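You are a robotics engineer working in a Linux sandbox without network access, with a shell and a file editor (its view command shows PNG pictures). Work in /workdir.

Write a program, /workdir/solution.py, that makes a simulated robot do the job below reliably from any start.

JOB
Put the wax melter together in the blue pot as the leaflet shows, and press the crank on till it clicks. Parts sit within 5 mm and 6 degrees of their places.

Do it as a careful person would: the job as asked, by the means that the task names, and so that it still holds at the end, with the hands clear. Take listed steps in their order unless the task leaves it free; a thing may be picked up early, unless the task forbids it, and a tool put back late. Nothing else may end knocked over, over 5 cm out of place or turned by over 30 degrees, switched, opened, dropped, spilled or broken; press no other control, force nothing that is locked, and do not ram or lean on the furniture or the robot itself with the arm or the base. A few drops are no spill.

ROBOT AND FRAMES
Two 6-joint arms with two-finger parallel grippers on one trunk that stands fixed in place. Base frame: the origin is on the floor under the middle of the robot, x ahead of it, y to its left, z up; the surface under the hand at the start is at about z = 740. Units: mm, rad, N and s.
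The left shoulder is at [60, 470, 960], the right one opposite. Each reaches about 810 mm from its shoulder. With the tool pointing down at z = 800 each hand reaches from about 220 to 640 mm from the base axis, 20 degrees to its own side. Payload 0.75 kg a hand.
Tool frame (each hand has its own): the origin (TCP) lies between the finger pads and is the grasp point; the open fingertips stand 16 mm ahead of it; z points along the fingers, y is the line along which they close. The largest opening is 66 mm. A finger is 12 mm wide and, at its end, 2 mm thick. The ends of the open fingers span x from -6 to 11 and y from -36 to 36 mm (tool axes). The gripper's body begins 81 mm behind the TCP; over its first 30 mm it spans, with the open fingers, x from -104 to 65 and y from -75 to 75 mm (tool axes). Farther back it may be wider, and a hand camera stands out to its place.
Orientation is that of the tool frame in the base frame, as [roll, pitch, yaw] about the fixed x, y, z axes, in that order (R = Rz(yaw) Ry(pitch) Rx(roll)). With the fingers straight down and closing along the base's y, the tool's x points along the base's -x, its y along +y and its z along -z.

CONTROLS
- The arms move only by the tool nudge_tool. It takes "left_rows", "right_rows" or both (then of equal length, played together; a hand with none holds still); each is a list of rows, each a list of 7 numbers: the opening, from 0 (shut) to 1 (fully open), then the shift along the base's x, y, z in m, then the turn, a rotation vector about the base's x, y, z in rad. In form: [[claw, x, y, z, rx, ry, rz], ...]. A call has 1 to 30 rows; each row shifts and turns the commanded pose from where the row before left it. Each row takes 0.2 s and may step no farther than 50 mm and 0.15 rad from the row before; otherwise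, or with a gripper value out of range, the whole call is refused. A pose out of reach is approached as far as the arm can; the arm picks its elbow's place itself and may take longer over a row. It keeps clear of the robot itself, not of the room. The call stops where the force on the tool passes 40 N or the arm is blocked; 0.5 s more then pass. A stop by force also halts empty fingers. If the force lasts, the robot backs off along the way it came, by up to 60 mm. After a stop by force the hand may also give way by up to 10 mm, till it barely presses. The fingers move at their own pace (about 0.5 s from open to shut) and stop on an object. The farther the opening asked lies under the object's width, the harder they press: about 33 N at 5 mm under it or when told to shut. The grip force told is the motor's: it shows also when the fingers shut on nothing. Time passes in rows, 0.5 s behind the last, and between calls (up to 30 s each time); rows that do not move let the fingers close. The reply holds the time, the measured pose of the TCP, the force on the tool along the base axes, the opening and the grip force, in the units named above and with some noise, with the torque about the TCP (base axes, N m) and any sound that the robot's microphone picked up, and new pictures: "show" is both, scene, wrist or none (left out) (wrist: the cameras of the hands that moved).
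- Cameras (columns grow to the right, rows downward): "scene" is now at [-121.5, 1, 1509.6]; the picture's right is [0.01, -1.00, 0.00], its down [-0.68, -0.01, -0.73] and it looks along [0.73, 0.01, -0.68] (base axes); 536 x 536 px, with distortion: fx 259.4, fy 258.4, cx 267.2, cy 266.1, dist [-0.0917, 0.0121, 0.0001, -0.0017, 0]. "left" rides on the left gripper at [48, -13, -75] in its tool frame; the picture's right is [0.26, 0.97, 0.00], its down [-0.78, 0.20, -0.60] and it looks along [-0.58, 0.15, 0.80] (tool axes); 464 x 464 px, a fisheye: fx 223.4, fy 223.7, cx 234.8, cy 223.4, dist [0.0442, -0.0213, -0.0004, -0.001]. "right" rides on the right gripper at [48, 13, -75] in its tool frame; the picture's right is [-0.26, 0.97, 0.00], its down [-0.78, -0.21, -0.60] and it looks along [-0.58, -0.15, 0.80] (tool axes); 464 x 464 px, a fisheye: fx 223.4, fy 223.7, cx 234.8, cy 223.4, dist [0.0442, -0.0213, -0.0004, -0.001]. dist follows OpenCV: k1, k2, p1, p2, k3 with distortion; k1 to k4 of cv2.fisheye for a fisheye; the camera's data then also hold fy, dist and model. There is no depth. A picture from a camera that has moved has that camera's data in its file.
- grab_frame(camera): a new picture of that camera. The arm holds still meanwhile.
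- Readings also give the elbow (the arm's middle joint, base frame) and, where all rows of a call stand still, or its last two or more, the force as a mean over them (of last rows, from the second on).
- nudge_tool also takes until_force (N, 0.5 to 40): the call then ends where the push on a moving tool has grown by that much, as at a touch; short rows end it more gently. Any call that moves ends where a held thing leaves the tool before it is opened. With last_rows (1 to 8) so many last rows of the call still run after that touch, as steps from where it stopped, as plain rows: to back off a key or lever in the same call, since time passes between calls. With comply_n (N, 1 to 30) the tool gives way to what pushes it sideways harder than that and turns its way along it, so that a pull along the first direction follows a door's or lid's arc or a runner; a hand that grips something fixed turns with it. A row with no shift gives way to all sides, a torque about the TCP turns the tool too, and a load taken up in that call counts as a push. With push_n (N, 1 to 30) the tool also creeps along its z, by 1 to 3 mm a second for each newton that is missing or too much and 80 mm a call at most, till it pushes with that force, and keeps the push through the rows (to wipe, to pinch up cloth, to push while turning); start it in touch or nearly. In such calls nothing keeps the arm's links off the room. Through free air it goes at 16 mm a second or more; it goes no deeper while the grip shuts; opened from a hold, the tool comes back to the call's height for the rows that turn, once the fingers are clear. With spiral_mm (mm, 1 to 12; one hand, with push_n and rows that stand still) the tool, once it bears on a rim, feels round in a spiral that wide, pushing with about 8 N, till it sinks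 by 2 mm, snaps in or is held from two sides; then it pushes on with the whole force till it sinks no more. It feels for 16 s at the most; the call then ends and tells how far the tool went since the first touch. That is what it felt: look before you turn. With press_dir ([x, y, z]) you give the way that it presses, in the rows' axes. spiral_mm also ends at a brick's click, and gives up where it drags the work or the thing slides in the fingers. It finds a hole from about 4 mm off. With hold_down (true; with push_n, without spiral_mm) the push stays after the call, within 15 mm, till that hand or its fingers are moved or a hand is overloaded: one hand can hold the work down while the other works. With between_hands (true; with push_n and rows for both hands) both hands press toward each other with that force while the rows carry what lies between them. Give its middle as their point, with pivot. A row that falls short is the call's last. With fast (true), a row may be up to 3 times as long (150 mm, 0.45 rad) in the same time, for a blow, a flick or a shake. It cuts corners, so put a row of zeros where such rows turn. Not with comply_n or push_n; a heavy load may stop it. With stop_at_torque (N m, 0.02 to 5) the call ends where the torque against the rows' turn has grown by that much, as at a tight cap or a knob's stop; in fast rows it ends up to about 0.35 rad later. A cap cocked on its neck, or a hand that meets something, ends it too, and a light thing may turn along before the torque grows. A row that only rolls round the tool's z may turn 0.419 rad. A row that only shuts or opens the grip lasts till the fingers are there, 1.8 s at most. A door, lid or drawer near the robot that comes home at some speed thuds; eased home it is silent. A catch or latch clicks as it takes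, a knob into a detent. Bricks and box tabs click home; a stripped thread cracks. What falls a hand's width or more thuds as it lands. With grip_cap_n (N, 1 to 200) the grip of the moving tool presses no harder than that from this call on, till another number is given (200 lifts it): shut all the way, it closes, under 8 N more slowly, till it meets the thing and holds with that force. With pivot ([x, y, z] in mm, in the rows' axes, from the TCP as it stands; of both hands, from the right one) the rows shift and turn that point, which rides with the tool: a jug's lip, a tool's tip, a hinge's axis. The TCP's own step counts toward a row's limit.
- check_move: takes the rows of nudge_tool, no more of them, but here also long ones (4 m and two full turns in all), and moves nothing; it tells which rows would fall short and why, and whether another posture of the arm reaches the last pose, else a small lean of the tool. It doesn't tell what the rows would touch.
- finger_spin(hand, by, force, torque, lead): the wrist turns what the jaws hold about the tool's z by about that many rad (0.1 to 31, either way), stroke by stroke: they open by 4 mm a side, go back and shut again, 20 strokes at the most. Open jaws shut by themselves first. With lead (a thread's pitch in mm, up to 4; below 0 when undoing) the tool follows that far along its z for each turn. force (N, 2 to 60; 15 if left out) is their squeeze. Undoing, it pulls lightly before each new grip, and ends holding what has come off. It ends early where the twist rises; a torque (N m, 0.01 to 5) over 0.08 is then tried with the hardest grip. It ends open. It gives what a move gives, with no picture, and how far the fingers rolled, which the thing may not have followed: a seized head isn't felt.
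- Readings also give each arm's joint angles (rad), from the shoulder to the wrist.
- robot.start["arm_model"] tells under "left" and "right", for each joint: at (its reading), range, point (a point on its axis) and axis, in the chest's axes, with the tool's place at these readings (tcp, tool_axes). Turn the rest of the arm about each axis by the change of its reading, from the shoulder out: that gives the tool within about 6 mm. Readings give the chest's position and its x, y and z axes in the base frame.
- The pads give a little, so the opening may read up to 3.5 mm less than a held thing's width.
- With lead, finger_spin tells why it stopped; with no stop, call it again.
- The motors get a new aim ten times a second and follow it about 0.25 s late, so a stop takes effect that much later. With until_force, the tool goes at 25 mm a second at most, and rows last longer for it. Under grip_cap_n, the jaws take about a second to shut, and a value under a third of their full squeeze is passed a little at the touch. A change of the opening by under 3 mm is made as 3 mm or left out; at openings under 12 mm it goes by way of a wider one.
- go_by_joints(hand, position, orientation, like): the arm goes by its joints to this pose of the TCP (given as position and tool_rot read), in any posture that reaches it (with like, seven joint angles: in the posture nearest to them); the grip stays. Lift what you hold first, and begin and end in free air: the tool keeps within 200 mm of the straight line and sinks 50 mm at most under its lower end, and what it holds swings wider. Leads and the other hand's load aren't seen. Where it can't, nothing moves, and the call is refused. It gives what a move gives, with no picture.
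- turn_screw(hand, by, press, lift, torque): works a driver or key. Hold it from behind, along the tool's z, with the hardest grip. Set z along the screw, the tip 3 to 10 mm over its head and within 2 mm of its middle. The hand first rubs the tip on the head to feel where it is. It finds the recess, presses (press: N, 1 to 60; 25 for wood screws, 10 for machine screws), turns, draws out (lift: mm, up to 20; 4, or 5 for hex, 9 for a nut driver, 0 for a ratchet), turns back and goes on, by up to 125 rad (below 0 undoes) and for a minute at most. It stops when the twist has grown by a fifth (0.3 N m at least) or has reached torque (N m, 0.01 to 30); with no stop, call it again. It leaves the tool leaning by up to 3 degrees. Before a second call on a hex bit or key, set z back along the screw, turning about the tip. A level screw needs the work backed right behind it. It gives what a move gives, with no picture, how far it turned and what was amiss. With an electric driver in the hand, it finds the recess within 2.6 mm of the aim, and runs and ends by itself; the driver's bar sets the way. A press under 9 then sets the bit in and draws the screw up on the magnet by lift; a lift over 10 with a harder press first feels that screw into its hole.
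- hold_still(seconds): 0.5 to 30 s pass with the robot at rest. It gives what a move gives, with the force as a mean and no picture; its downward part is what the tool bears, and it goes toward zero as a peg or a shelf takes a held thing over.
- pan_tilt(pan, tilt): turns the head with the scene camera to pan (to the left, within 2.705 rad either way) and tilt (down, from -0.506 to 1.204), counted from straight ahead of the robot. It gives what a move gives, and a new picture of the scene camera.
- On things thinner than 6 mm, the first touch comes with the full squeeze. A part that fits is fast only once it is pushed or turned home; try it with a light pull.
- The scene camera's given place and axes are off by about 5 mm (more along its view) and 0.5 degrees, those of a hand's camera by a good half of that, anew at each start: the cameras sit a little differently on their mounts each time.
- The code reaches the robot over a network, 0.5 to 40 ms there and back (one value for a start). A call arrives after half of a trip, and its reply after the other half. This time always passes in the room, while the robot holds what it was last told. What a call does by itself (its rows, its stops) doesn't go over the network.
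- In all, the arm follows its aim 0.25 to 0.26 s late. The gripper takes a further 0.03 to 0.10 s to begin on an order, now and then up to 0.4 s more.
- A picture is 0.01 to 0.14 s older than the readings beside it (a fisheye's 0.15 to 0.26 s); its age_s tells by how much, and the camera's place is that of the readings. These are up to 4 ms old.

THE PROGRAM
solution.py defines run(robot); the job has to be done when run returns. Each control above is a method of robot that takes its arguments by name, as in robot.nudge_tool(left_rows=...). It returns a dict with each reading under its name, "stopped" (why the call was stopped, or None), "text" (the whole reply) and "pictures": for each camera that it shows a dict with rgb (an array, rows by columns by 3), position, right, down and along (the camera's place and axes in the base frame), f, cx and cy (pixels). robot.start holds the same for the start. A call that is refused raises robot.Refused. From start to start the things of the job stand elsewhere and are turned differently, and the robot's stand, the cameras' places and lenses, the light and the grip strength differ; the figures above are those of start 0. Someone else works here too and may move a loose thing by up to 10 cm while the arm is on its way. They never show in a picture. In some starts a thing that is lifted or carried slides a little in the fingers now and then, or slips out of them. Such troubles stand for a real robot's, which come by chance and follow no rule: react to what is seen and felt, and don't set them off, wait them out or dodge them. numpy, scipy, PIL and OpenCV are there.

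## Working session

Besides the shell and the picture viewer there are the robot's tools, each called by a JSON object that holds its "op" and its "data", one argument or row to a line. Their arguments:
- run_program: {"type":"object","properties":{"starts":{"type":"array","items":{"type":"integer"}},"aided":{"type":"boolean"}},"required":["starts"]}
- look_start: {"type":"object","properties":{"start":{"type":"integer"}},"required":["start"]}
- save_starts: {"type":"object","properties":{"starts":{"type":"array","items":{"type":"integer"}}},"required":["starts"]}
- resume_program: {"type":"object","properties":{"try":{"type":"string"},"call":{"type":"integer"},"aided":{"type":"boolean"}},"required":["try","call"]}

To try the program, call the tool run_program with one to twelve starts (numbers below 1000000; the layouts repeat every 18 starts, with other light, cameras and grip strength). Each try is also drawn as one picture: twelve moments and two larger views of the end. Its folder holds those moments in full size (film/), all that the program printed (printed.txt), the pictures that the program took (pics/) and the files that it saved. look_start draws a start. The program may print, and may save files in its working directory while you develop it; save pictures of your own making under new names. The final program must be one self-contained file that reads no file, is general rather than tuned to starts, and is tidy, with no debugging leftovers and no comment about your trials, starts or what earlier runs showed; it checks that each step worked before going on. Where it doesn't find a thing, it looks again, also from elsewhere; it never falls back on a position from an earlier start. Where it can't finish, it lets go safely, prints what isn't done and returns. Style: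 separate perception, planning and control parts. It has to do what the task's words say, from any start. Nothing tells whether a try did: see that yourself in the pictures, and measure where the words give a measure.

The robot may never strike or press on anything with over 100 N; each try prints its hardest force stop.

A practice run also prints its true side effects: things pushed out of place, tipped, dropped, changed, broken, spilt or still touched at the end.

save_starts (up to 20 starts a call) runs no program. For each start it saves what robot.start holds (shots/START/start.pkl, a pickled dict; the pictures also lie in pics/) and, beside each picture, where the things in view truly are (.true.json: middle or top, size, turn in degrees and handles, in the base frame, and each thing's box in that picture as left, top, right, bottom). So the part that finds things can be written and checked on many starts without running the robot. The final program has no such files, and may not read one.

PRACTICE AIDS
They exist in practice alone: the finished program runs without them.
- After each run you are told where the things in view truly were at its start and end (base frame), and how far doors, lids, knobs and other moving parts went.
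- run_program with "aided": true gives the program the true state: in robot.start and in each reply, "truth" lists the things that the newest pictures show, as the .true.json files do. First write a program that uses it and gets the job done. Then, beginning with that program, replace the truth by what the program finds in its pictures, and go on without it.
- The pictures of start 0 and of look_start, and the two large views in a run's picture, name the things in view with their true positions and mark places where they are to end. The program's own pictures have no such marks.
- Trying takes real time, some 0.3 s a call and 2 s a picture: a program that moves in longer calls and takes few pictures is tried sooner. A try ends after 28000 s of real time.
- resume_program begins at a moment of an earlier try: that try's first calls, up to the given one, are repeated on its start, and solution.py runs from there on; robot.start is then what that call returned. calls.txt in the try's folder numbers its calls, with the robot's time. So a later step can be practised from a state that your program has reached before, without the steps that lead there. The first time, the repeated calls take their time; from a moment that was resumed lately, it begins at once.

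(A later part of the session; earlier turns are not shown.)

```bash
cd /workdir && cat src/f_planning.py src/g_control.py
```

```text
# =============================================================================
# Planning
# =============================================================================


class Trouble(Exception):
    """A step cannot go on as planned."""


# How thick each part is where it is held, and its way in: the points, each on
# an earlier part, at which it enters something narrow, and last its seat.
Fitting = collections.namedtuple("Fitting", "width way")
FITTINGS = {
    "trivet": Fitting(10, [("pot", (0, 0, POT_HEIGHT)), ("pot", (0, 0, 5))]),
    "wax pot": Fitting(3, [("pot", (0, 0, POT_HEIGHT)), ("pot", (0, 0, 26)), ("pot", (0, 0, 20))]),
    "stirrer": Fitting(8, [("wax pot", (0, 0, 29.5)), ("wax pot", (0, 0, 4))]),
    "lid": Fitting(20, [("stirrer", (0, 0, 141.7)), ("wax pot", (0, 0, 105.5)), ("wax pot", (0, 0, 95)),
                        ("wax pot", (0, 0, 88))]),
    "strainer": Fitting(40, [("lid", (0, PORT_Y, 11.5)), ("lid", (0, PORT_Y, -8.5))]),
    "stopper": Fitting(14, [("strainer", (0, 0, 31.8)), ("strainer", (0, 0, 23.5))]),
    "thermometer": Fitting(30, [("lid", (0, BOSS_Y, 24.6)), ("lid", (0, BOSS_Y, -35))]),
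    "crank": Fitting(20, [("lid", (0, 0, 57.7)), ("lid", (0, 0, 48))]),
}
ANY_TURN = ("wax pot", "strainer", "stopper")
WIDE = ("trivet", "wax pot", "lid")
AROUND = np.arange(-180, 180, 15) * DEG
LEANS = np.array([0] + [s * a for a in (4, 8, 12, 17, 23, 30, 37, 42, 46, 50) for s in (1, -1)]) * DEG


def seat_height(name):
    if name == "pot":
        return TABLE_Z
    base, point = FITTINGS[name].way[-1]
    return seat_height(base) + point[2]


def on_wall(radius, z, angles):
    return [((radius * math.cos(a), radius * math.sin(a), z), a + s * math.pi / 2)
            for a in angles for s in (-1, 1)]


# Where on each thing the pads may close, and the heading of the tool there.
HOLDS = {
    "pot": on_wall(73.8, 77, [a for a in AROUND if abs(a) > 0.7]),
    "trivet": [((0, y, 7.5), s * math.pi / 2) for y in (0, -12, 12, -24, 24) for s in (-1, 1)],
    "wax pot": on_wall(59.1, 82, AROUND),
    "stirrer": [((0, 0, 120), a) for a in AROUND],
    "lid": [((0, 0, 33), a) for a in AROUND],
    "strainer": [((0, 0, 27), a) for a in AROUND],
    "stopper": [((0, 0, 18), a) for a in AROUND],
    "thermometer": [((0, 0, 65), a) for a in AROUND],
    "crank": [((0, 0, 11), a) for a in AROUND if abs(math.sin(a)) < 0.6],
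}
LYING_HOLDS = {"crank": [((KNOB_X, y, 25), s * math.pi / 2) for y in (-2, 2) for s in (-1, 1)]}

Transfer = collections.namedtuple("Transfer", "cost grasp goal")


def grasp_at(point, heading, lean):
    return tool_pose(point, heading, lean) @ shift(*-PAD)


def awkwardness(errors, pose):
    """A cost for the arm's posture at a pose; infinite where it cannot go."""
    q = errors.angles(pose)
    if q is None or q[1] > 1.19 or q[2] < 0.43 or abs(q[3]) > 1.7 or not 0.25 < q[4] < 2.13 or abs(q[5]) > 2.95:
        return math.inf
    return 8 * max(0.8 - q[2], 0) ** 2 + 0.05 * q[5] ** 2 + 5 * max(abs(q[5]) - 2.7, q[4] - 2.0, q[1] - 1.1, 0)


def within_reach(errors, pose):
    """The pose, leant outward as little as the arm needs to get there."""
    away = outward(errors.hand, pose[:3, 3])
    for lean in np.arange(0, 70, 2) * DEG:
        leant = displaced(pose, np.array([0, 0, 0, math.sin(away), -math.cos(away), 0]) * lean)
        q = errors.angles(leant)
        if q is not None and q[2] > 0.43 and q[4] < 2.13:
            return leant
    raise Trouble(f"a place is out of the {errors.hand} arm's reach")


def viewpoint(errors, target, roll, lean, z):
    """A pose at height z whose camera looks at the target, or as near to it as it can."""
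    hand, target = errors.hand, np.array(target, float)
    for _ in range(40):
        pose = tool_pose(target, outward(hand, target) - SIDE[hand] * roll, lean)
        sight = pose[:3, :3] @ (-0.55, 0.15 * SIDE[hand], 0.82)
        pose[:3, 3] += sight * (z - target[2]) / sight[2]
        if awkwardness(errors, pose) < math.inf:
            return pose
        away = target[:2] - SHOULDER[hand][:2]
        target[:2] += 15 * unit(away) * np.sign(400 - length(away))
    raise Trouble(f"the {hand} camera cannot be brought to bear")


class Obstacles:
    """The edges of the things that stand about, as points."""

    def __init__(self, things):
        eye = np.array([999.0, 0, 0])
        groups = [apply(thing.pose, np.vstack(solid.edges(eye))[:, :3])
                  for thing in things if not thing.holder for solid in thing.solids if solid.edges(eye)]
        self.points = np.vstack(groups)
        self.starts = np.cumsum([0] + [len(group) for group in groups[:-1]])

    def crowding(self, pose, opening):
        """A cost for how near the hand comes to them, and to the floor, at a pose."""
        points = apply(inverse(pose), self.points)
        folded = np.column_stack([points[:, 0], abs(points[:, 1]) - opening / 2, points[:, 2]])
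        gaps = np.min([s.distances(points) for s in HAND] + [s.distances(folded) for s in FINGER], axis=0)
        floor = min(apply(pose, solid.corners)[:, 2].min() for solid in HAND) - TRAY_Z
        gaps = np.append(np.minimum.reduceat(gaps, self.starts), floor)
        tips = apply(pose, FINGER_BLADE)[:, 2].min() - TRAY_Z
        return (3 * np.clip(1 - gaps / 14, 0, None) ** 2 + 20 * (gaps < 0)).sum() + 0.3 * max(2.5 - tips, 0)

    def clear_height(self, start, end, load=None):
        """The height of the tool at which the hand and its load pass over them between two poses."""
        way, points = end[:2, 3] - start[:2, 3], self.points[:, :2] - start[:2, 3]
        share = np.clip(points @ way / (way @ way + 1e-6), 0, 1)
        aside = length(points - share[:, None] * way) - 15 - 0.7 * length(way) * share * (1 - share)
        corners = np.vstack([HAND_CORNERS] + ([apply(load.pose, load.points[::5])] if load else []))
        corners = np.vstack([corners @ pose[:3, :3].T for pose in (start, end)])
        tops = [self.points[aside < radius, 2].max(initial=TRAY_Z) for radius in length(corners[:, :2])]
        return (tops - corners[:, 2]).max() + 18

    def room_at(self, point):
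        return length(self.points[:, :2] - point[:2]).min()


def plan_transfer(errors, thing, goals, holds, opening, lifts, obstacles, leans=LEANS):
    """The best grasp for bringing a thing to one of the goals.

    The arm has to reach it at both ends, and lifts[0] and lifts[1] above them.
    """
    best = Transfer(math.inf, None, None)
    for lean in leans:
        options = []
        for point, heading in holds:
            grasp = grasp_at(point, heading, lean)
            slant = max(math.pi - tilt_of(pose @ grasp) for pose in (thing.pose, goals[0]))
            cost = slant / 0.2 + length(point[:2]) / 40 \
                + max(awkwardness(errors, raised(thing.pose @ grasp, h)) for h in (0, lifts[0]))
            for goal in goals if cost < best.cost and slant < 1.0 else ():
                there = max(awkwardness(errors, raised(goal @ grasp, h)) for h in (0, lifts[1]))
                options.append(Transfer(cost + there + length(goal[:2, 3] - thing.position[:2]) / 300, grasp, goal))
        for cost, grasp, goal in sorted(options, key=lambda option: option.cost)[:300]:
            if cost < best.cost:
                cost += sum(obstacles.crowding(pose @ grasp, opening) for pose in (thing.pose, goal))
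                best = min(best, Transfer(cost, grasp, goal), key=lambda option: option.cost)
    return best


def free_spots(trays, obstacles, near):
    """The roomiest places on the tray that is nearest to a point."""
    tray = min(trays, key=lambda tray: length(tray.position - near))
    spots = apply(at_height(tray.pose, TRAY_Z), grid((90, 30), (60, 30)))
    return sorted(spots, key=obstacles.room_at)[-6:]


def work_spot(pot, trays):
    """The place between the trays where both arms reach down into the pot best."""
    corners = np.vstack([apply(tray.pose, grid((150, 150), (125, 125))) for tray in trays])
    sides = ConvexHull(corners[:, :2]).equations
    spots = pot.position + grid((300, 4), (200, 4))
    free = (spots[:, :2] @ sides[:, :2].T + sides[:, 2]).max(axis=1) < -50
    for tray in trays:
        free &= length(np.maximum(abs(apply(inverse(tray.pose), spots)[:, :2]) - (150, 125), 0)) > 92
    if not free.any():
        raise Trouble("there is no room for the pot within reach")
    left, right = (length((spots - SHOULDER[hand])[:, :2]) for hand in ("left", "right"))
    cost = np.maximum(np.maximum(left - 20, right), 520) + 0.05 * length(spots - pot.position)
    return spots[np.where(free, cost, math.inf).argmin()]


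# =============================================================================
# Control
# =============================================================================

STIFFNESS = np.array([43.0, 265.0, 227.0, 10.0, 37.0, 10.0])  # N m per rad of lead
FINE_JOINTS = [1, 3, 4, 5]


def lead_at(hand, q, side):
    """How far the command must lead each joint against its sag and, to a side, its friction."""
    lever = length((apply(forward_kinematics(hand, q), (0, 0, -100)) - SHOULDER[hand])[:2]) / 100
    sag = np.array([0, 4.5 - 4.9 * lever, -10, 0, 1, 0])
    friction = np.array([5, 2.8 * lever - 1.5, 8.5, 1.5, 2, 4])
    return (sag + side * friction) / 1000


class Arm:
    """One soft arm.  Poses given to it and read from it are true poses of the tool."""

    def __init__(self, robot, hand):
        self.robot, self.hand = robot, hand
        self.errors = ArmErrors(hand)
        self.clicked = False
        self.read(robot.start)
        self.claw = FULL_OPENING
        self.bias = np.zeros(6)
        self.command = self.q - np.array([0, 14, 6, 0, 1, 0]) / 1000

    def read(self, reply):
        axes = Rotation.from_euler("xyz", reply[self.hand + "_tool_rot"]).as_matrix()
        self.reading = pose_of(reply[self.hand + "_position"], axes)
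        self.q = inverse_kinematics(self.hand, self.reading)
        self.opening = reply[self.hand + "_gripper_width"]
        self.clicked |= any(sound in reply.get("text", "") for sound in ("snap", "click"))

    @property
    def tool(self):
        return self.errors.tool(self.q)

    def nudge(self, steps, **options):
        rows = [[self.claw / FULL_OPENING, *map(float, step / (1000, 1000, 1000, 1, 1, 1))] for step in steps]
        for first in range(0, len(rows), 30):
            reply = self.robot.nudge_tool(**{self.hand + "_rows": rows[first:first + 30]}, **options)
            self.read(reply)
            if reply["stopped"]:
                self.command = self.q + self.bias + lead_at(self.hand, self.q, 0)
                raise Trouble(f"the {self.hand} arm was stopped: {reply['stopped']}")
        return reply

    def look(self):
        reply = self.nudge([np.zeros(6)], show="wrist")
        return View(reply["pictures"][self.hand], self.errors, self.reading, self.opening)

    def grip(self, opening):
        opening = float(np.clip(opening, 0, FULL_OPENING))
        if opening != self.claw:
            self.claw = opening
            self.nudge([np.zeros(6)] * 3)

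    def still_holds(self):
        self.nudge([np.zeros(6)] * 3)
        return self.opening > 0.8

    def angles(self, pose):
        return self.errors.angles(within_reach(self.errors, pose))

    def follow(self, path, free=True, extra=0.0):
        """Pass through joint angles; in free air, learn from where the joints come to rest."""
        steps, last, side = [], self.q, np.zeros(6)
        for q in path:
            side = np.clip(side + (q - last) / 0.003, -1, 1)
            command = q + self.bias + lead_at(self.hand, q, side) + extra
            step = difference(*(forward_kinematics(self.hand, c) for c in (self.command, command)))
            count = int(max(length(step[:3]) / 48, length(step[3:]) / 0.145)) + 1
            steps += [step / count] * count
            last, self.command = q, command
        self.nudge(steps + [np.zeros(6)])
        if free:
            error = (last - self.q) * (abs(side) == 1)
            self.bias = np.clip(self.bias + 0.8 * error - 0.55 * np.clip(error, -0.007, 0.007), -0.08, 0.08)

    def slide(self, pose, pace=15.0, free=True):
        """Move in a straight line, by pace mm a row."""
        start = self.tool
        way = difference(start, pose)
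        count = int(max(length(way[:3]), 200 * length(way[3:])) / pace) + 1
        self.follow([self.angles(displaced(start, way * (k + 1) / count)) for k in range(count)], free)

    def swing(self, pose, pace=0.12):
        """Move joint by joint, by pace rad a row, without dipping on the way."""
        first, last = self.q, self.angles(pose)
        count = int(np.max(abs(last - first) * (1.8, 1.5, 1, 1, 1, 1)) / pace) + 1
        heights = np.linspace(self.tool[2, 3], pose[2, 3], count + 1)
        path = []
        for q, z in zip(np.linspace(first, last, count + 1)[1:-1], heights[1:]):
            between = self.errors.tool(q)
            path.append(q if between[2, 3] > z else self.angles(at_height(between, z)))
        self.follow(path + [last])

    def miss(self, pose, point):
        """From where a point of the tool frame is to where it would be at pose."""
        return apply(pose, point) - apply(self.tool, point)

    def creep(self, pose, point, free=True):
        """Close a small miss by shoulder and wrist, while friction keeps the other joints still."""
        rates = self.errors.jacobian(self.q, point)[np.ix_([0, 1, 2, 5], FINE_JOINTS)]
        wanted = np.append(self.miss(pose, point), difference(self.tool, pose)[5])
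        weighted = rates.T * (1, 1, 1, 80 ** 2)
        q = self.q.copy()
        q[FINE_JOINTS] += np.linalg.solve(weighted @ rates + 400 * np.eye(4), weighted @ wanted)
        self.follow([q], free)

    def settle(self, pose, point=PAD, tolerance=1.0):
        """Bring a point of the tool frame to where it would be at pose."""
        self.slide(pose, 10)
        if length(self.miss(pose, point)) > 5:
            self.slide(pose)
        for _ in range(4):
            if length(self.miss(pose, point) * (1, 1, 0.4)) < tolerance:
                break
            self.creep(pose, point)

    def sink(self, pose, point):
        """Go down to a pose by short moves, till something holds the hand up; returns the way left."""
        start = self.tool
        way = difference(start, pose)
        count = int(length(way[:3]) / 16) + 1
        for k in range(count):
            stage = displaced(start, way * (k + 1) / count)
            self.slide(stage, 6, free=False)
            if self.miss(stage, point)[2] < -7:
                break
        return -self.miss(pose, point)[2]

    def enter(self, pose, point):
        """Feel a held thing into the narrow place that it meets at pose; tells whether it is in."""
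        if self.miss(pose, point)[2] < -26 and self.sink(raised(pose, 14), point) > 7:
            return False
        for _ in range(2):
            self.settle(raised(pose, 4), point)
            for depth in (1, 7, 8):
                self.creep(raised(pose, -depth), point, free=False)
                if self.miss(pose, point)[2] > 3.5:
                    return True
        return False

    def press_till_click(self, point):
        """Bear down on a point of the tool frame, harder and harder, till a click is heard."""
        q = self.q
        for force in (10, 16, 22, 27, 32, 36):
            if not self.clicked:
                torques = -force * self.errors.jacobian(self.q, point)[2] / 1000
                self.follow([q], False, torques / STIFFNESS + (0, 0.012, 0.007, 0, 0, 0))
        return self.clicked
```

```bash
cd /workdir && cat src/h_job.py src/z_run.py dev/debug.py
```

```text
# =============================================================================
# The job
# =============================================================================

# Pan and tilt of the head for an overview, and those to try next.
HEAD_AIMS = ((0, 0.92), (0, 0.7), (0.3, 0.92), (-0.3, 0.92))
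# Roll, lean, height and shift along x of the views that calibrate an arm.
CALIBRATION_VIEWS = ((0, -15, 1020, 0), (0, -30, 950, -40), (70, -25, 960, 0), (140, -30, 970, 40),
                     (80, 0, 940, 0), (0, 15, 940, 90), (-80, 0, 940, 0), (-140, -30, 970, -40),
                     (-70, -25, 960, 40))
# The tray on which each part is sought first.
TRAY_PARTS = {"left": ("wax pot", "trivet", "strainer", "stopper"),
              "right": ("lid", "stirrer", "thermometer", "crank")}
# Shifts and turns of the aim for a part that will not go in.
PROBES = [(0, 0, 0), (0, 0, 0), (2, 1, 1.5), (-2, -1, -1.5), (-1, 2, -1), (1, -2, 1)]
SEEN = 0.35  # the least likeness of a thing that is there


class Job:
    def __init__(self, robot):
        self.robot = robot
        self.arms = {hand: Arm(robot, hand) for hand in SIDE}
        self.things, self.trays = {}, []
        self.built, self.lost = ["pot"], set()
        self.taken_from = None

    def everything(self, *but):
        return [thing for thing in [*self.things.values(), *self.trays] if thing.name not in but]

    def stack(self):
        return [self.things[name] for name in self.built]

    def held(self, arm):
        return next((thing for thing in self.things.values() if thing.holder == arm.hand), None)

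    def lose(self, name, message):
        self.lost.add(name)
        raise Trouble(f"the {name} {message}")

    # ---- moving about

    def travel(self, arm, pose):
        """Go up, over whatever stands in the way, and down to a pose."""
        z = Obstacles(self.everything()).clear_height(arm.tool, pose, self.held(arm))
        if arm.tool[2, 3] < z - 6:
            arm.slide(at_height(arm.tool, z), 20)
        arm.swing(at_height(pose, max(z, pose[2, 3])), 0.09 if self.held(arm) else 0.12)
        if pose[2, 3] < z - 6:
            arm.slide(pose)

    def park(self, arm):
        pose = tool_pose((330, 470 * SIDE[arm.hand], 1080), 0)
        if length(arm.miss(pose, PAD)) > 40:
            self.travel(arm, pose) if self.things else arm.swing(pose)

    def use(self, hand):
        for arm in self.arms.values():
            if arm.hand != hand:
                self.park(arm)
        return self.arms[hand]

    # ---- looking

    def views_over(self, arm, pose):
        """Two views from above a pose, with the hand turned as it is there."""
        views, obstacles = [], Obstacles(self.everything())
        spots = [displaced(pose, np.pad(s * 36 * unit(pose[:2, 1]), (0, 4))) for s in (-1, 1)]
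        z = obstacles.clear_height(*spots) + 8
        for spot in sorted(spots, key=lambda spot: length(arm.miss(spot, PAD))):
            self.travel(arm, at_height(spot, z))
            arm.grip(FULL_OPENING)
            views.append(arm.look())
        return views

    def views_toward(self, target, hand=None):
        """Two wide views of a place."""
        hand = hand or min(SIDE, key=lambda hand: length(target - SHOULDER[hand]))
        arm, views = self.use(hand), []
        for roll, lean in ((-45, -10), (40, 0)):
            self.travel(arm, viewpoint(arm.errors, target, roll * DEG, lean * DEG, 965))
            arm.grip(FULL_OPENING)
            views.append(arm.look())
        return views

    def overview(self):
        for arm in self.arms.values():
            self.park(arm)
        for pan, tilt in HEAD_AIMS:
            view = View(self.robot.pan_tilt(pan=pan, tilt=tilt)["pictures"]["scene"])
            self.trays, pot = find_trays(view), find_pot(view)
            if pot and len(self.trays) == 2:
                self.things["pot"] = pot
                return
        raise Trouble("the pot and the two trays were not found")

    def calibrate(self, hand, tray):
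        """Learn an arm's errors from views round its tray, and find the things there and the pot."""
        arm, views = self.use(hand), []
        for roll, lean, z, ahead in CALIBRATION_VIEWS:
            arm.swing(viewpoint(arm.errors, tray.position + (ahead, 0, 6), roll * DEG, lean * DEG, z))
            views.append(arm.look())
        calibrate_mount(views)
        tray.put(tray.pose, loose((10, 10, 0.2), (0.1, 0.1, 2)))
        fit(views, [tray], [arm.errors.joints, tray.play], (), (30, 20, 10, 6, 4), by_tint=True)
        fit(views, [tray], arm.errors.unknowns() + [tray.play], (), (4, 3), fingers=True)
        for name in TRAY_PARTS[hand]:
            if not self.search(views[:8:2], name, tray.position):
                self.lost.add(name)
        place = self.things["pot"].position
        views += self.views_toward(place + (0, 0, 60), hand)
        self.things["pot"] = seek(views[-2:], "pot", [shift(z=TABLE_Z)], place, 110, self.everything("pot"))[1]
        things = [tray] + [self.things[name] for name in ("pot", *TRAY_PARTS[hand]) if name not in self.lost]
        for thing in things[1:]:
            level = is_lying(thing.pose) or thing.name in STALKED
            z = TABLE_Z if thing.name == "pot" else TRAY_Z
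            loosen(thing, thing.pose if level else at_height(upright(thing.pose), z), 8, 0.2, 0.1)
        unknowns = arm.errors.unknowns() + [thing.play for thing in things] + [view.wobble for view in views]
        fit(views, things, unknowns, (), (4, 3, 2), fingers=True)
        if all(self.things.get(name) in things for name in STALKED):
            self.things["block"] = find_block(views, *map(self.things.get, STALKED), self.everything())
            things.append(self.things["block"])
        return things

    def survey(self):
        """Find all things, and turn both arms' maps about the shoulders till they agree on the pot."""
        self.overview()
        maps = [self.calibrate(hand, tray) for hand, tray in zip(SIDE, self.trays)]
        left, right = (things[1].position for things in maps)
        if length(right - left) < 30:
            tangents = [SIDE[hand] * np.cross((0, 0, 1), right - SHOULDER[hand])[:2] for hand in SIDE]
            for hand, things, angle in zip(SIDE, maps, np.linalg.solve(np.transpose(tangents), (right - left)[:2])):
                self.arms[hand].errors.joints.value[0] -= SIDE[hand] * angle
                for thing in things:
                    thing.put(shift(*SHOULDER[hand]) @ turn_z(angle) @ shift(*-SHOULDER[hand]) @ thing.pose)

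    def search(self, views, name, place):
        """Seek a loose part round a place; tells whether it was found."""
        postures = [raised(posture, TRAY_Z) for posture in POSTURES[name]]
        score, thing = seek(views, name, postures, place, 140, self.everything(name))
        if score > SEEN:
            self.things[name] = thing
            self.lost.discard(name)
            if name == "thermometer":
                read_dial(views, thing)
        return score > SEEN

    def find_part(self, name):
        places = [self.things[name].position] if name in self.things else []
        for place in places + [thing.position for thing in (*self.trays, self.things["pot"])]:
            place = np.append(place[:2], TRAY_Z)
            if self.search(self.views_toward(place), name, place):
                return
        raise Trouble(f"the {name} is nowhere to be seen")

    def find_stack(self):
        """Find the pot, with all that is in it, after it has been moved."""
        top = self.things[[name for name in self.built if name in ("pot", "wax pot", "lid")][-1]]
        views = self.views_toward(np.append(top.position[:2], TABLE_Z + 60))
        score, found = seek(views, top.name, [shift(z=seat_height(top.name))], top.position, 120,
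                            self.everything(*self.built))
        if score < SEEN:
            raise Trouble("the pot is nowhere to be seen")
        self.move_stack(found.pose @ inverse(top.pose))
        if top.name == "wax pot":
            pot = self.things["pot"]
            turns = [spun(pot.pose, angle) for angle in np.arange(0, 360, 2) * DEG]
            self.move_stack(best_pose(views, Thing("pot", pot.pose), turns, self.everything("pot")) @ inverse(pot.pose))
        self.lost.discard("pot")
        self.measure_stack(views)

    def move_stack(self, move):
        for thing in self.stack():
            thing.put(move @ thing.pose)

    def measure_stack(self, views):
        track_stack(views, self.stack(), map(seat_height, self.built), self.everything())
        wide = [thing for thing in self.stack() if thing.name in ("pot", "wax pot", "lid")]
        if max(likeness(views, thing, self.everything()) for thing in wide) < SEEN:
            self.lose("pot", "is no longer where it was")

    def measure_held(self, arm, thing):
        view = arm.look()
        if track_held(view, thing, self.everything()) < SEEN / 2:
            raise Trouble(f"the {thing.name} does not lie right in the fingers")
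        if thing.name == "thermometer":
            read_dial([view], thing)
        return view

    # ---- handling

    def way_in(self, name, turn=0.0):
        """The poses that a part passes on its way in, and last its seat."""
        axis = self.things["wax pot" if "wax pot" in self.built else "pot"].position
        yaw = bearing(apply(self.things["pot"].pose, (POST_X, 0, 0)) - axis) + turn
        return [shift(*apply(self.things[base].pose, point)) @ turn_z(yaw) for base, point in FITTINGS[name].way]

    def plan(self, thing, goals, holds, width, lifts):
        obstacles = Obstacles(self.everything(thing.name))
        plans = {hand: plan_transfer(arm.errors, thing, goals, holds, width + 20, lifts, obstacles)
                 for hand, arm in self.arms.items()}
        hand = min(plans, key=lambda hand: plans[hand].cost)
        if plans[hand].cost > 20:
            raise Trouble(f"no arm can move the {thing.name} to its place")
        return self.use(hand), plans[hand]

    def pick(self, arm, thing, grasp, width):
        """Look at a thing from near by, and close the fingers on it."""
        views, before = self.views_over(arm, thing.pose @ grasp), thing.pose
        if thing.name in self.built:
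            self.measure_stack(views)
        elif track(views, thing, self.everything()) < SEEN:
            self.lose(thing.name, "is no longer where it was")
        if thing.name == "thermometer":
            read_dial(views, thing)
        if length(difference(before, thing.pose)[3:]) > 0.3:
            raise Trouble(f"the {thing.name} has turned")
        pose = thing.pose @ grasp
        arm.grip(width + 20)
        arm.slide(at_height(pose, arm.tool[2, 3]))
        arm.slide(raised(pose, 14), 10)
        arm.settle(pose, PAD, 1.2)
        arm.grip(0)
        if not width - 3.5 < arm.opening < width + 4 or arm.opening < 0.8:
            raise Trouble(f"the fingers have not closed on the {thing.name}")
        self.taken_from = thing.pose
        thing.put(inverse(arm.tool) @ thing.pose, holder=arm.hand)

    def lower(self, arm, thing, way):
        """Lower a held thing through a list of its poses; tells whether it has come to the last."""
        foot, grasp = thing.position, inverse(thing.pose)
        arm.clicked = False
        if not all(arm.enter(gate @ grasp, foot) for gate in way[:-1]):
            return False
        seated = arm.sink(raised(way[-1] @ grasp, -3), foot) < 7
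        return arm.press_till_click(foot) if thing.name == "crank" and len(way) > 1 else seated

    def let_go(self, arm):
        """Stop pressing, open the fingers a little and draw them up."""
        thing = self.held(arm)
        if thing:
            thing.put(arm.tool @ thing.pose)
        arm.follow([arm.q])
        arm.grip(arm.opening + 14)
        arm.slide(raised(arm.tool, 40), 10)

    def set_down(self, arm, thing, pose):
        way = [at_height(pose, TRAY_Z + BLOCK_HEIGHT), pose] if thing.name in STALKED else [pose]
        self.travel(arm, raised(way[0] @ inverse(thing.pose), 14))
        self.lower(arm, thing, way)
        self.let_go(arm)

    def drag(self, thing, goal, width):
        """Slide or turn a thing to a goal on the surface that it stands on."""
        arm, plan = self.plan(thing, [goal], HOLDS[thing.name], width, (30, 30))
        move = goal @ inverse(thing.pose)
        self.pick(arm, thing, plan.grasp, width)
        pose = move @ arm.tool
        arm.slide(raised(pose, 1), 10, free=False)
        arm.settle(pose, PAD, 5)
        self.let_go(arm)

    def recover(self):
        """After trouble, put back what is held and bring the hands up."""
        for arm in self.arms.values():
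            thing = self.held(arm)
            if thing and thing.name not in self.built and arm.still_holds():
                with contextlib.suppress(Trouble):
                    self.set_down(arm, thing, self.taken_from)
            if self.held(arm):
                self.lost.add("pot" if thing.name in self.built else thing.name)
            if self.held(arm) or arm.claw == 0:
                self.let_go(arm)

    # ---- the steps

    def draw_pot_near(self):
        spot = work_spot(self.things["pot"], self.trays)
        for _ in range(3):
            pot = self.things["pot"]
            if length((pot.position - spot)[:2]) < 20:
                return
            self.drag(pot, pose_of(spot, pot.pose[:3, :3]), 3)
            self.find_stack()
        raise Trouble("the pot does not follow the hand")

    def stand_up(self, thing):
        spots = free_spots(self.trays, Obstacles(self.everything(thing.name)), thing.position)
        goals = [shift(*spot) @ turn_z(yaw) @ shift(*-thing.middle[:2]) for spot in spots for yaw in AROUND[::2]]
        arm, plan = self.plan(thing, goals, LYING_HOLDS[thing.name], 16, (50, 50))
        self.pick(arm, thing, plan.grasp, 16)
        arm.slide(raised(arm.tool, 40), 10)
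        self.travel(arm, raised(plan.goal @ inverse(thing.pose), 30))
        self.measure_held(arm, thing)
        self.set_down(arm, thing, plan.goal)

    def put_in(self, name):
        thing, width = self.things[name], FITTINGS[name].width
        if is_lying(thing.pose):
            self.stand_up(thing)
        way = self.way_in(name)
        turns = AROUND if name in ANY_TURN else np.arange(0, 6, SYMMETRY[name] or 7)
        arm, plan = self.plan(thing, [way[-1] @ turn_z(turn) for turn in turns], HOLDS[name], width,
                              (40, way[0][2, 3] - way[-1][2, 3] + 12))
        turn = yaw_of(plan.goal) - yaw_of(way[-1])
        if name in WIDE:
            self.measure_stack(self.views_over(arm, plan.goal @ plan.grasp))
        self.pick(arm, thing, plan.grasp, width)
        arm.slide(raised(arm.tool, 36), 9)
        for x, y, degrees in PROBES:
            self.travel(arm, raised(self.way_in(name, turn)[0] @ inverse(thing.pose), 18))
            view = self.measure_held(arm, thing)
            if name not in WIDE:
                self.measure_stack([view])
            elif has_strayed(View(self.robot.grab_frame(camera="scene")["pictures"]["scene"]), self.things["pot"]):
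                self.lose("pot", "has been moved")
            if self.lower(arm, thing, [shift(x, y) @ pose for pose in self.way_in(name, turn + degrees * DEG)]):
                self.let_go(arm)
                self.built.append(name)
                return arm
        raise Trouble(f"the {name} does not go in")

    def check(self, arm, name):
        """Make sure that the newest part sits in its place; returns how far it is turned from it."""
        thing = self.things[name]
        views = self.views_over(arm, arm.tool)
        self.measure_stack(views)
        if name == "thermometer":
            read_dial(views, thing)
        seat = self.way_in(name)[-1]
        if likeness(views, thing, self.everything()) < SEEN or length(thing.position - seat[:3, 3]) > 5:
            self.built.remove(name)
            self.lose(name, "does not sit in its place")
        period = SYMMETRY[name] or 2 * math.pi
        return 0 if name in ANY_TURN else wrapped(yaw_of(thing.pose) - yaw_of(seat), period)

    def install(self, name):
        if name in self.lost:
            self.find_part(name)
        arm = self.put_in(name)
        for _ in range(3):
            error = self.check(arm, name)
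            if abs(error) < 3 * DEG:
                return
            self.drag(self.things[name], spun(self.things[name].pose, -error), FITTINGS[name].width)

    def persist(self, step, *arguments):
        """Do a step, starting it again after trouble."""
        for tries_left in range(4, -1, -1):
            try:
                if "pot" in self.lost:
                    self.find_stack()
                return step(*arguments)
            except Trouble as trouble:
                print("Trouble:", trouble)
                self.recover()
                if not tries_left:
                    raise

    def work(self):
        self.survey()
        self.persist(self.draw_pot_near)
        for name in FITTINGS:
            self.persist(self.install, name)

    def withdraw(self):
        for arm in self.arms.values():
            self.park(arm)


def run(robot):
    job = Job(robot)
    try:
        job.work()
    except (Trouble, robot.Refused) as trouble:
        print(f"Stopped, as {trouble}. Not put in:", ", ".join(n for n in FITTINGS if n not in job.built) or "nothing")
    job.withdraw()


# ---- development tracing
import pickle, traceback, time, builtins
np.set_printoptions(precision=1, suppress=True, linewidth=220)
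LOG = []; SNAP = []; TRUTH = {}; TRACE = []
TN = {'pot':'water pot','lid':'melter lid','strainer':'wax strainer','thermometer':'dial thermometer','block':'stirrer block'}
def fv(v, d=1): return ','.join(f'{x:.{d}f}' for x in v)
def fp(p): return f'({fv(p[:3,3])} y{yaw_of(p)/DEG:.1f} t{tilt_of(p)/DEG:.1f})'
def ft(n):
    t = TRUTH.get(TN.get(n, n))
    if not t: return ''
    y = wrapped(t['yaw']+90,360); o = {'pot': 11, 'lid': 19, 'crank': -26}.get(n, 0) * (t['tilt'] < 30)
    return f" T[{t['centre'][0]-o*math.cos(y*DEG):.1f},{t['centre'][1]-o*math.sin(y*DEG):.1f},{t['foot_top_z'][0]:.0f} y{y:.0f} t{t['tilt']}]"
def say(*a): TRACE.append(' '.join(map(str, (len(LOG)-1, *a))))
def print(*a): say('PRINT', *a); builtins.print(len(LOG)-1, *a)
class Spy:
    def __init__(s, r): s.r = r; s.start = r.start; s.Refused = r.Refused; s.note('start', {}, r.start)
    def note(s, n, k, o):
        LOG.append((n, k, {**o, 'pictures': {c: {a: b for a, b in p.items() if a != 'rgb'} for c, p in o.get('pictures', {}).items()}}))
        if o.get('pictures'): TRUTH.update({t['name']: t for t in o.get('truth', [])})
        extra = [l for l in o.get('text', '').split('\n') if l and not l.startswith(('clock', 'left_', 'right_', 'chest', 'head pan', 'left joints', 'right joints'))]
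        if extra and n == 'nudge_tool': print('!', extra)
    def __getattr__(s, n):
        def f(**k):
            o = getattr(s.r, n)(**k); s.note(n, k, o); return o
        return f
def wrap(cls, name, after=None, before=None):
    old = globals()[name] if cls is None else getattr(cls, name)
    def new(s, *a, **k):
        b = before(s, *a, **k) if before else None
        try: r = old(s, *a, **k)
        except Trouble:
            if name.startswith('measure'): after(s, None, *a, **k)
            raise
        if after: after(s, r, *a, **k)
        return r
    if cls is None: globals()[name] = new
    else: setattr(cls, name, new)
JOB = []
wrap(Job, '__init__', lambda s, r, *a: JOB.append(s))
def snap(views, tag):
    for v in views: SNAP.append((tag, v.call, v.hand, v.camera(), v.camera(v.hand), [(t.name, t.pose, t.holder) for t in JOB[0].everything()]))
def _look(s, v): v.call = len(LOG) - 1
wrap(Arm, 'look', _look)
def _follow(s, r, path, *a, **k):
    import sys
    who = [sys._getframe(i).f_code.co_name for i in range(2, 6)]; who = '<'.join([w for w in who if w != 'new'][:2])
    o = LOG[-1][2]
    say(f'   . {s.hand[0]} {who} at', fv(s.tool[:3,3]), 'e', fv(s.tool[:3,3]-s.errors.tool(path[-1])[:3,3]), 'eq', fv((s.q-path[-1])*1e3,0), 'bias', fv(s.bias*1e3,0), 'F', fv(o[s.hand+'_ft_force'],0), 'w', s.opening)
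wrap(Arm, 'follow', _follow)
wrap(Arm, 'grip', lambda s, r, o, **k: o < 1 and say('grip ->', s.opening, LOG[-1][2][s.hand+'_gripper_force']))
wrap(Arm, 'enter', lambda s, r, pose, point: say('enter', r, 'off', fv(-s.miss(pose, point))))
def see(views, t): say('  see', t.name, f'{likeness(views, t, JOB[0].everything()):.2f}', fp(t.pose) + ft(t.name))
def _stack(s, r, views):
    snap(views, 'stack')
    for t in s.stack():
        if t.name == s.built[-1] or t.name in ('pot', 'wax pot', 'lid'): see(views, t)
wrap(Job, 'measure_stack', _stack)
wrap(None, 'track', lambda views, r, t, o: t in JOB[0].things.values() and (snap(views, 'track'), see(views, t)))
wrap(None, 'read_dial', lambda views, r, t: say('  dial', fp(views[0].tool @ t.pose if t.holder else t.pose) + ft(t.name)))
wrap(None, 'seek', lambda views, r, n, *a: say('  seek', n, f'{r[0]:.2f}', fp(r[1].pose) + ft(n)))
wrap(Job, 'search', lambda s, r, views, *a: snap(views, 'search'))
def _r0(view, t, o): t._before = t.pose
def _held(view, r, t, o):
    snap([view], 'held'); d = t.pose @ inverse(t._before)
    say('held', t.name, f'{r:.2f}', 'shift', fv(apply(d, PAD)-PAD), 'turn', fv(difference(t._before, t.pose)[3:]/DEG), fp(view.tool @ t.pose) + ft(t.name))
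wrap(None, 'track_held', _held, _r0)
wrap(Job, 'survey', lambda s, r: [say('found', n, fp(t.pose) + ft(n)) for n, t in s.things.items()] + [say(h, fv(a.errors.joints.value/DEG), fv(a.errors.flange.value[:3])) for h, a in s.arms.items()])
wrap(Job, 'plan', lambda s, r, t, *a, **k: say('PLAN', t.name, r[0].hand, f'cost {r[1].cost:.1f} lean {180-tilt_of(r[1].grasp)/DEG:.0f} q', fv(r[0].errors.angles(r[1].goal @ r[1].grasp), 2), 'goal', fp(r[1].goal)))
wrap(Job, 'lower', lambda s, r, arm, t, way, *a, **k: (say if r else print)('lowered', t.name, r, 'off', fv(difference(way[-1], arm.tool @ t.pose) / (1,1,1,DEG,DEG,DEG))))
wrap(Job, 'check', lambda s, r, *a: say('CHECK', a[-1], f'{r/DEG:.1f}'))
_run = run
def run(robot):
    t0 = time.time()
    try: _run(Spy(robot))
    except Exception: print(traceback.format_exc())
    print('clock', LOG[-1][2].get('clock'), 'cpu', round(time.process_time()), 'wall', round(time.time()-t0))
    pickle.dump((LOG, SNAP), open('log.pkl', 'wb'))
    pickle.dump({h: [u.value for u in a.errors.unknowns()] for h, a in JOB[0].arms.items()}, open('errors.pkl', 'wb'))
    open('trace.txt', 'w').write('\n'.join(TRACE) + '\n')
```

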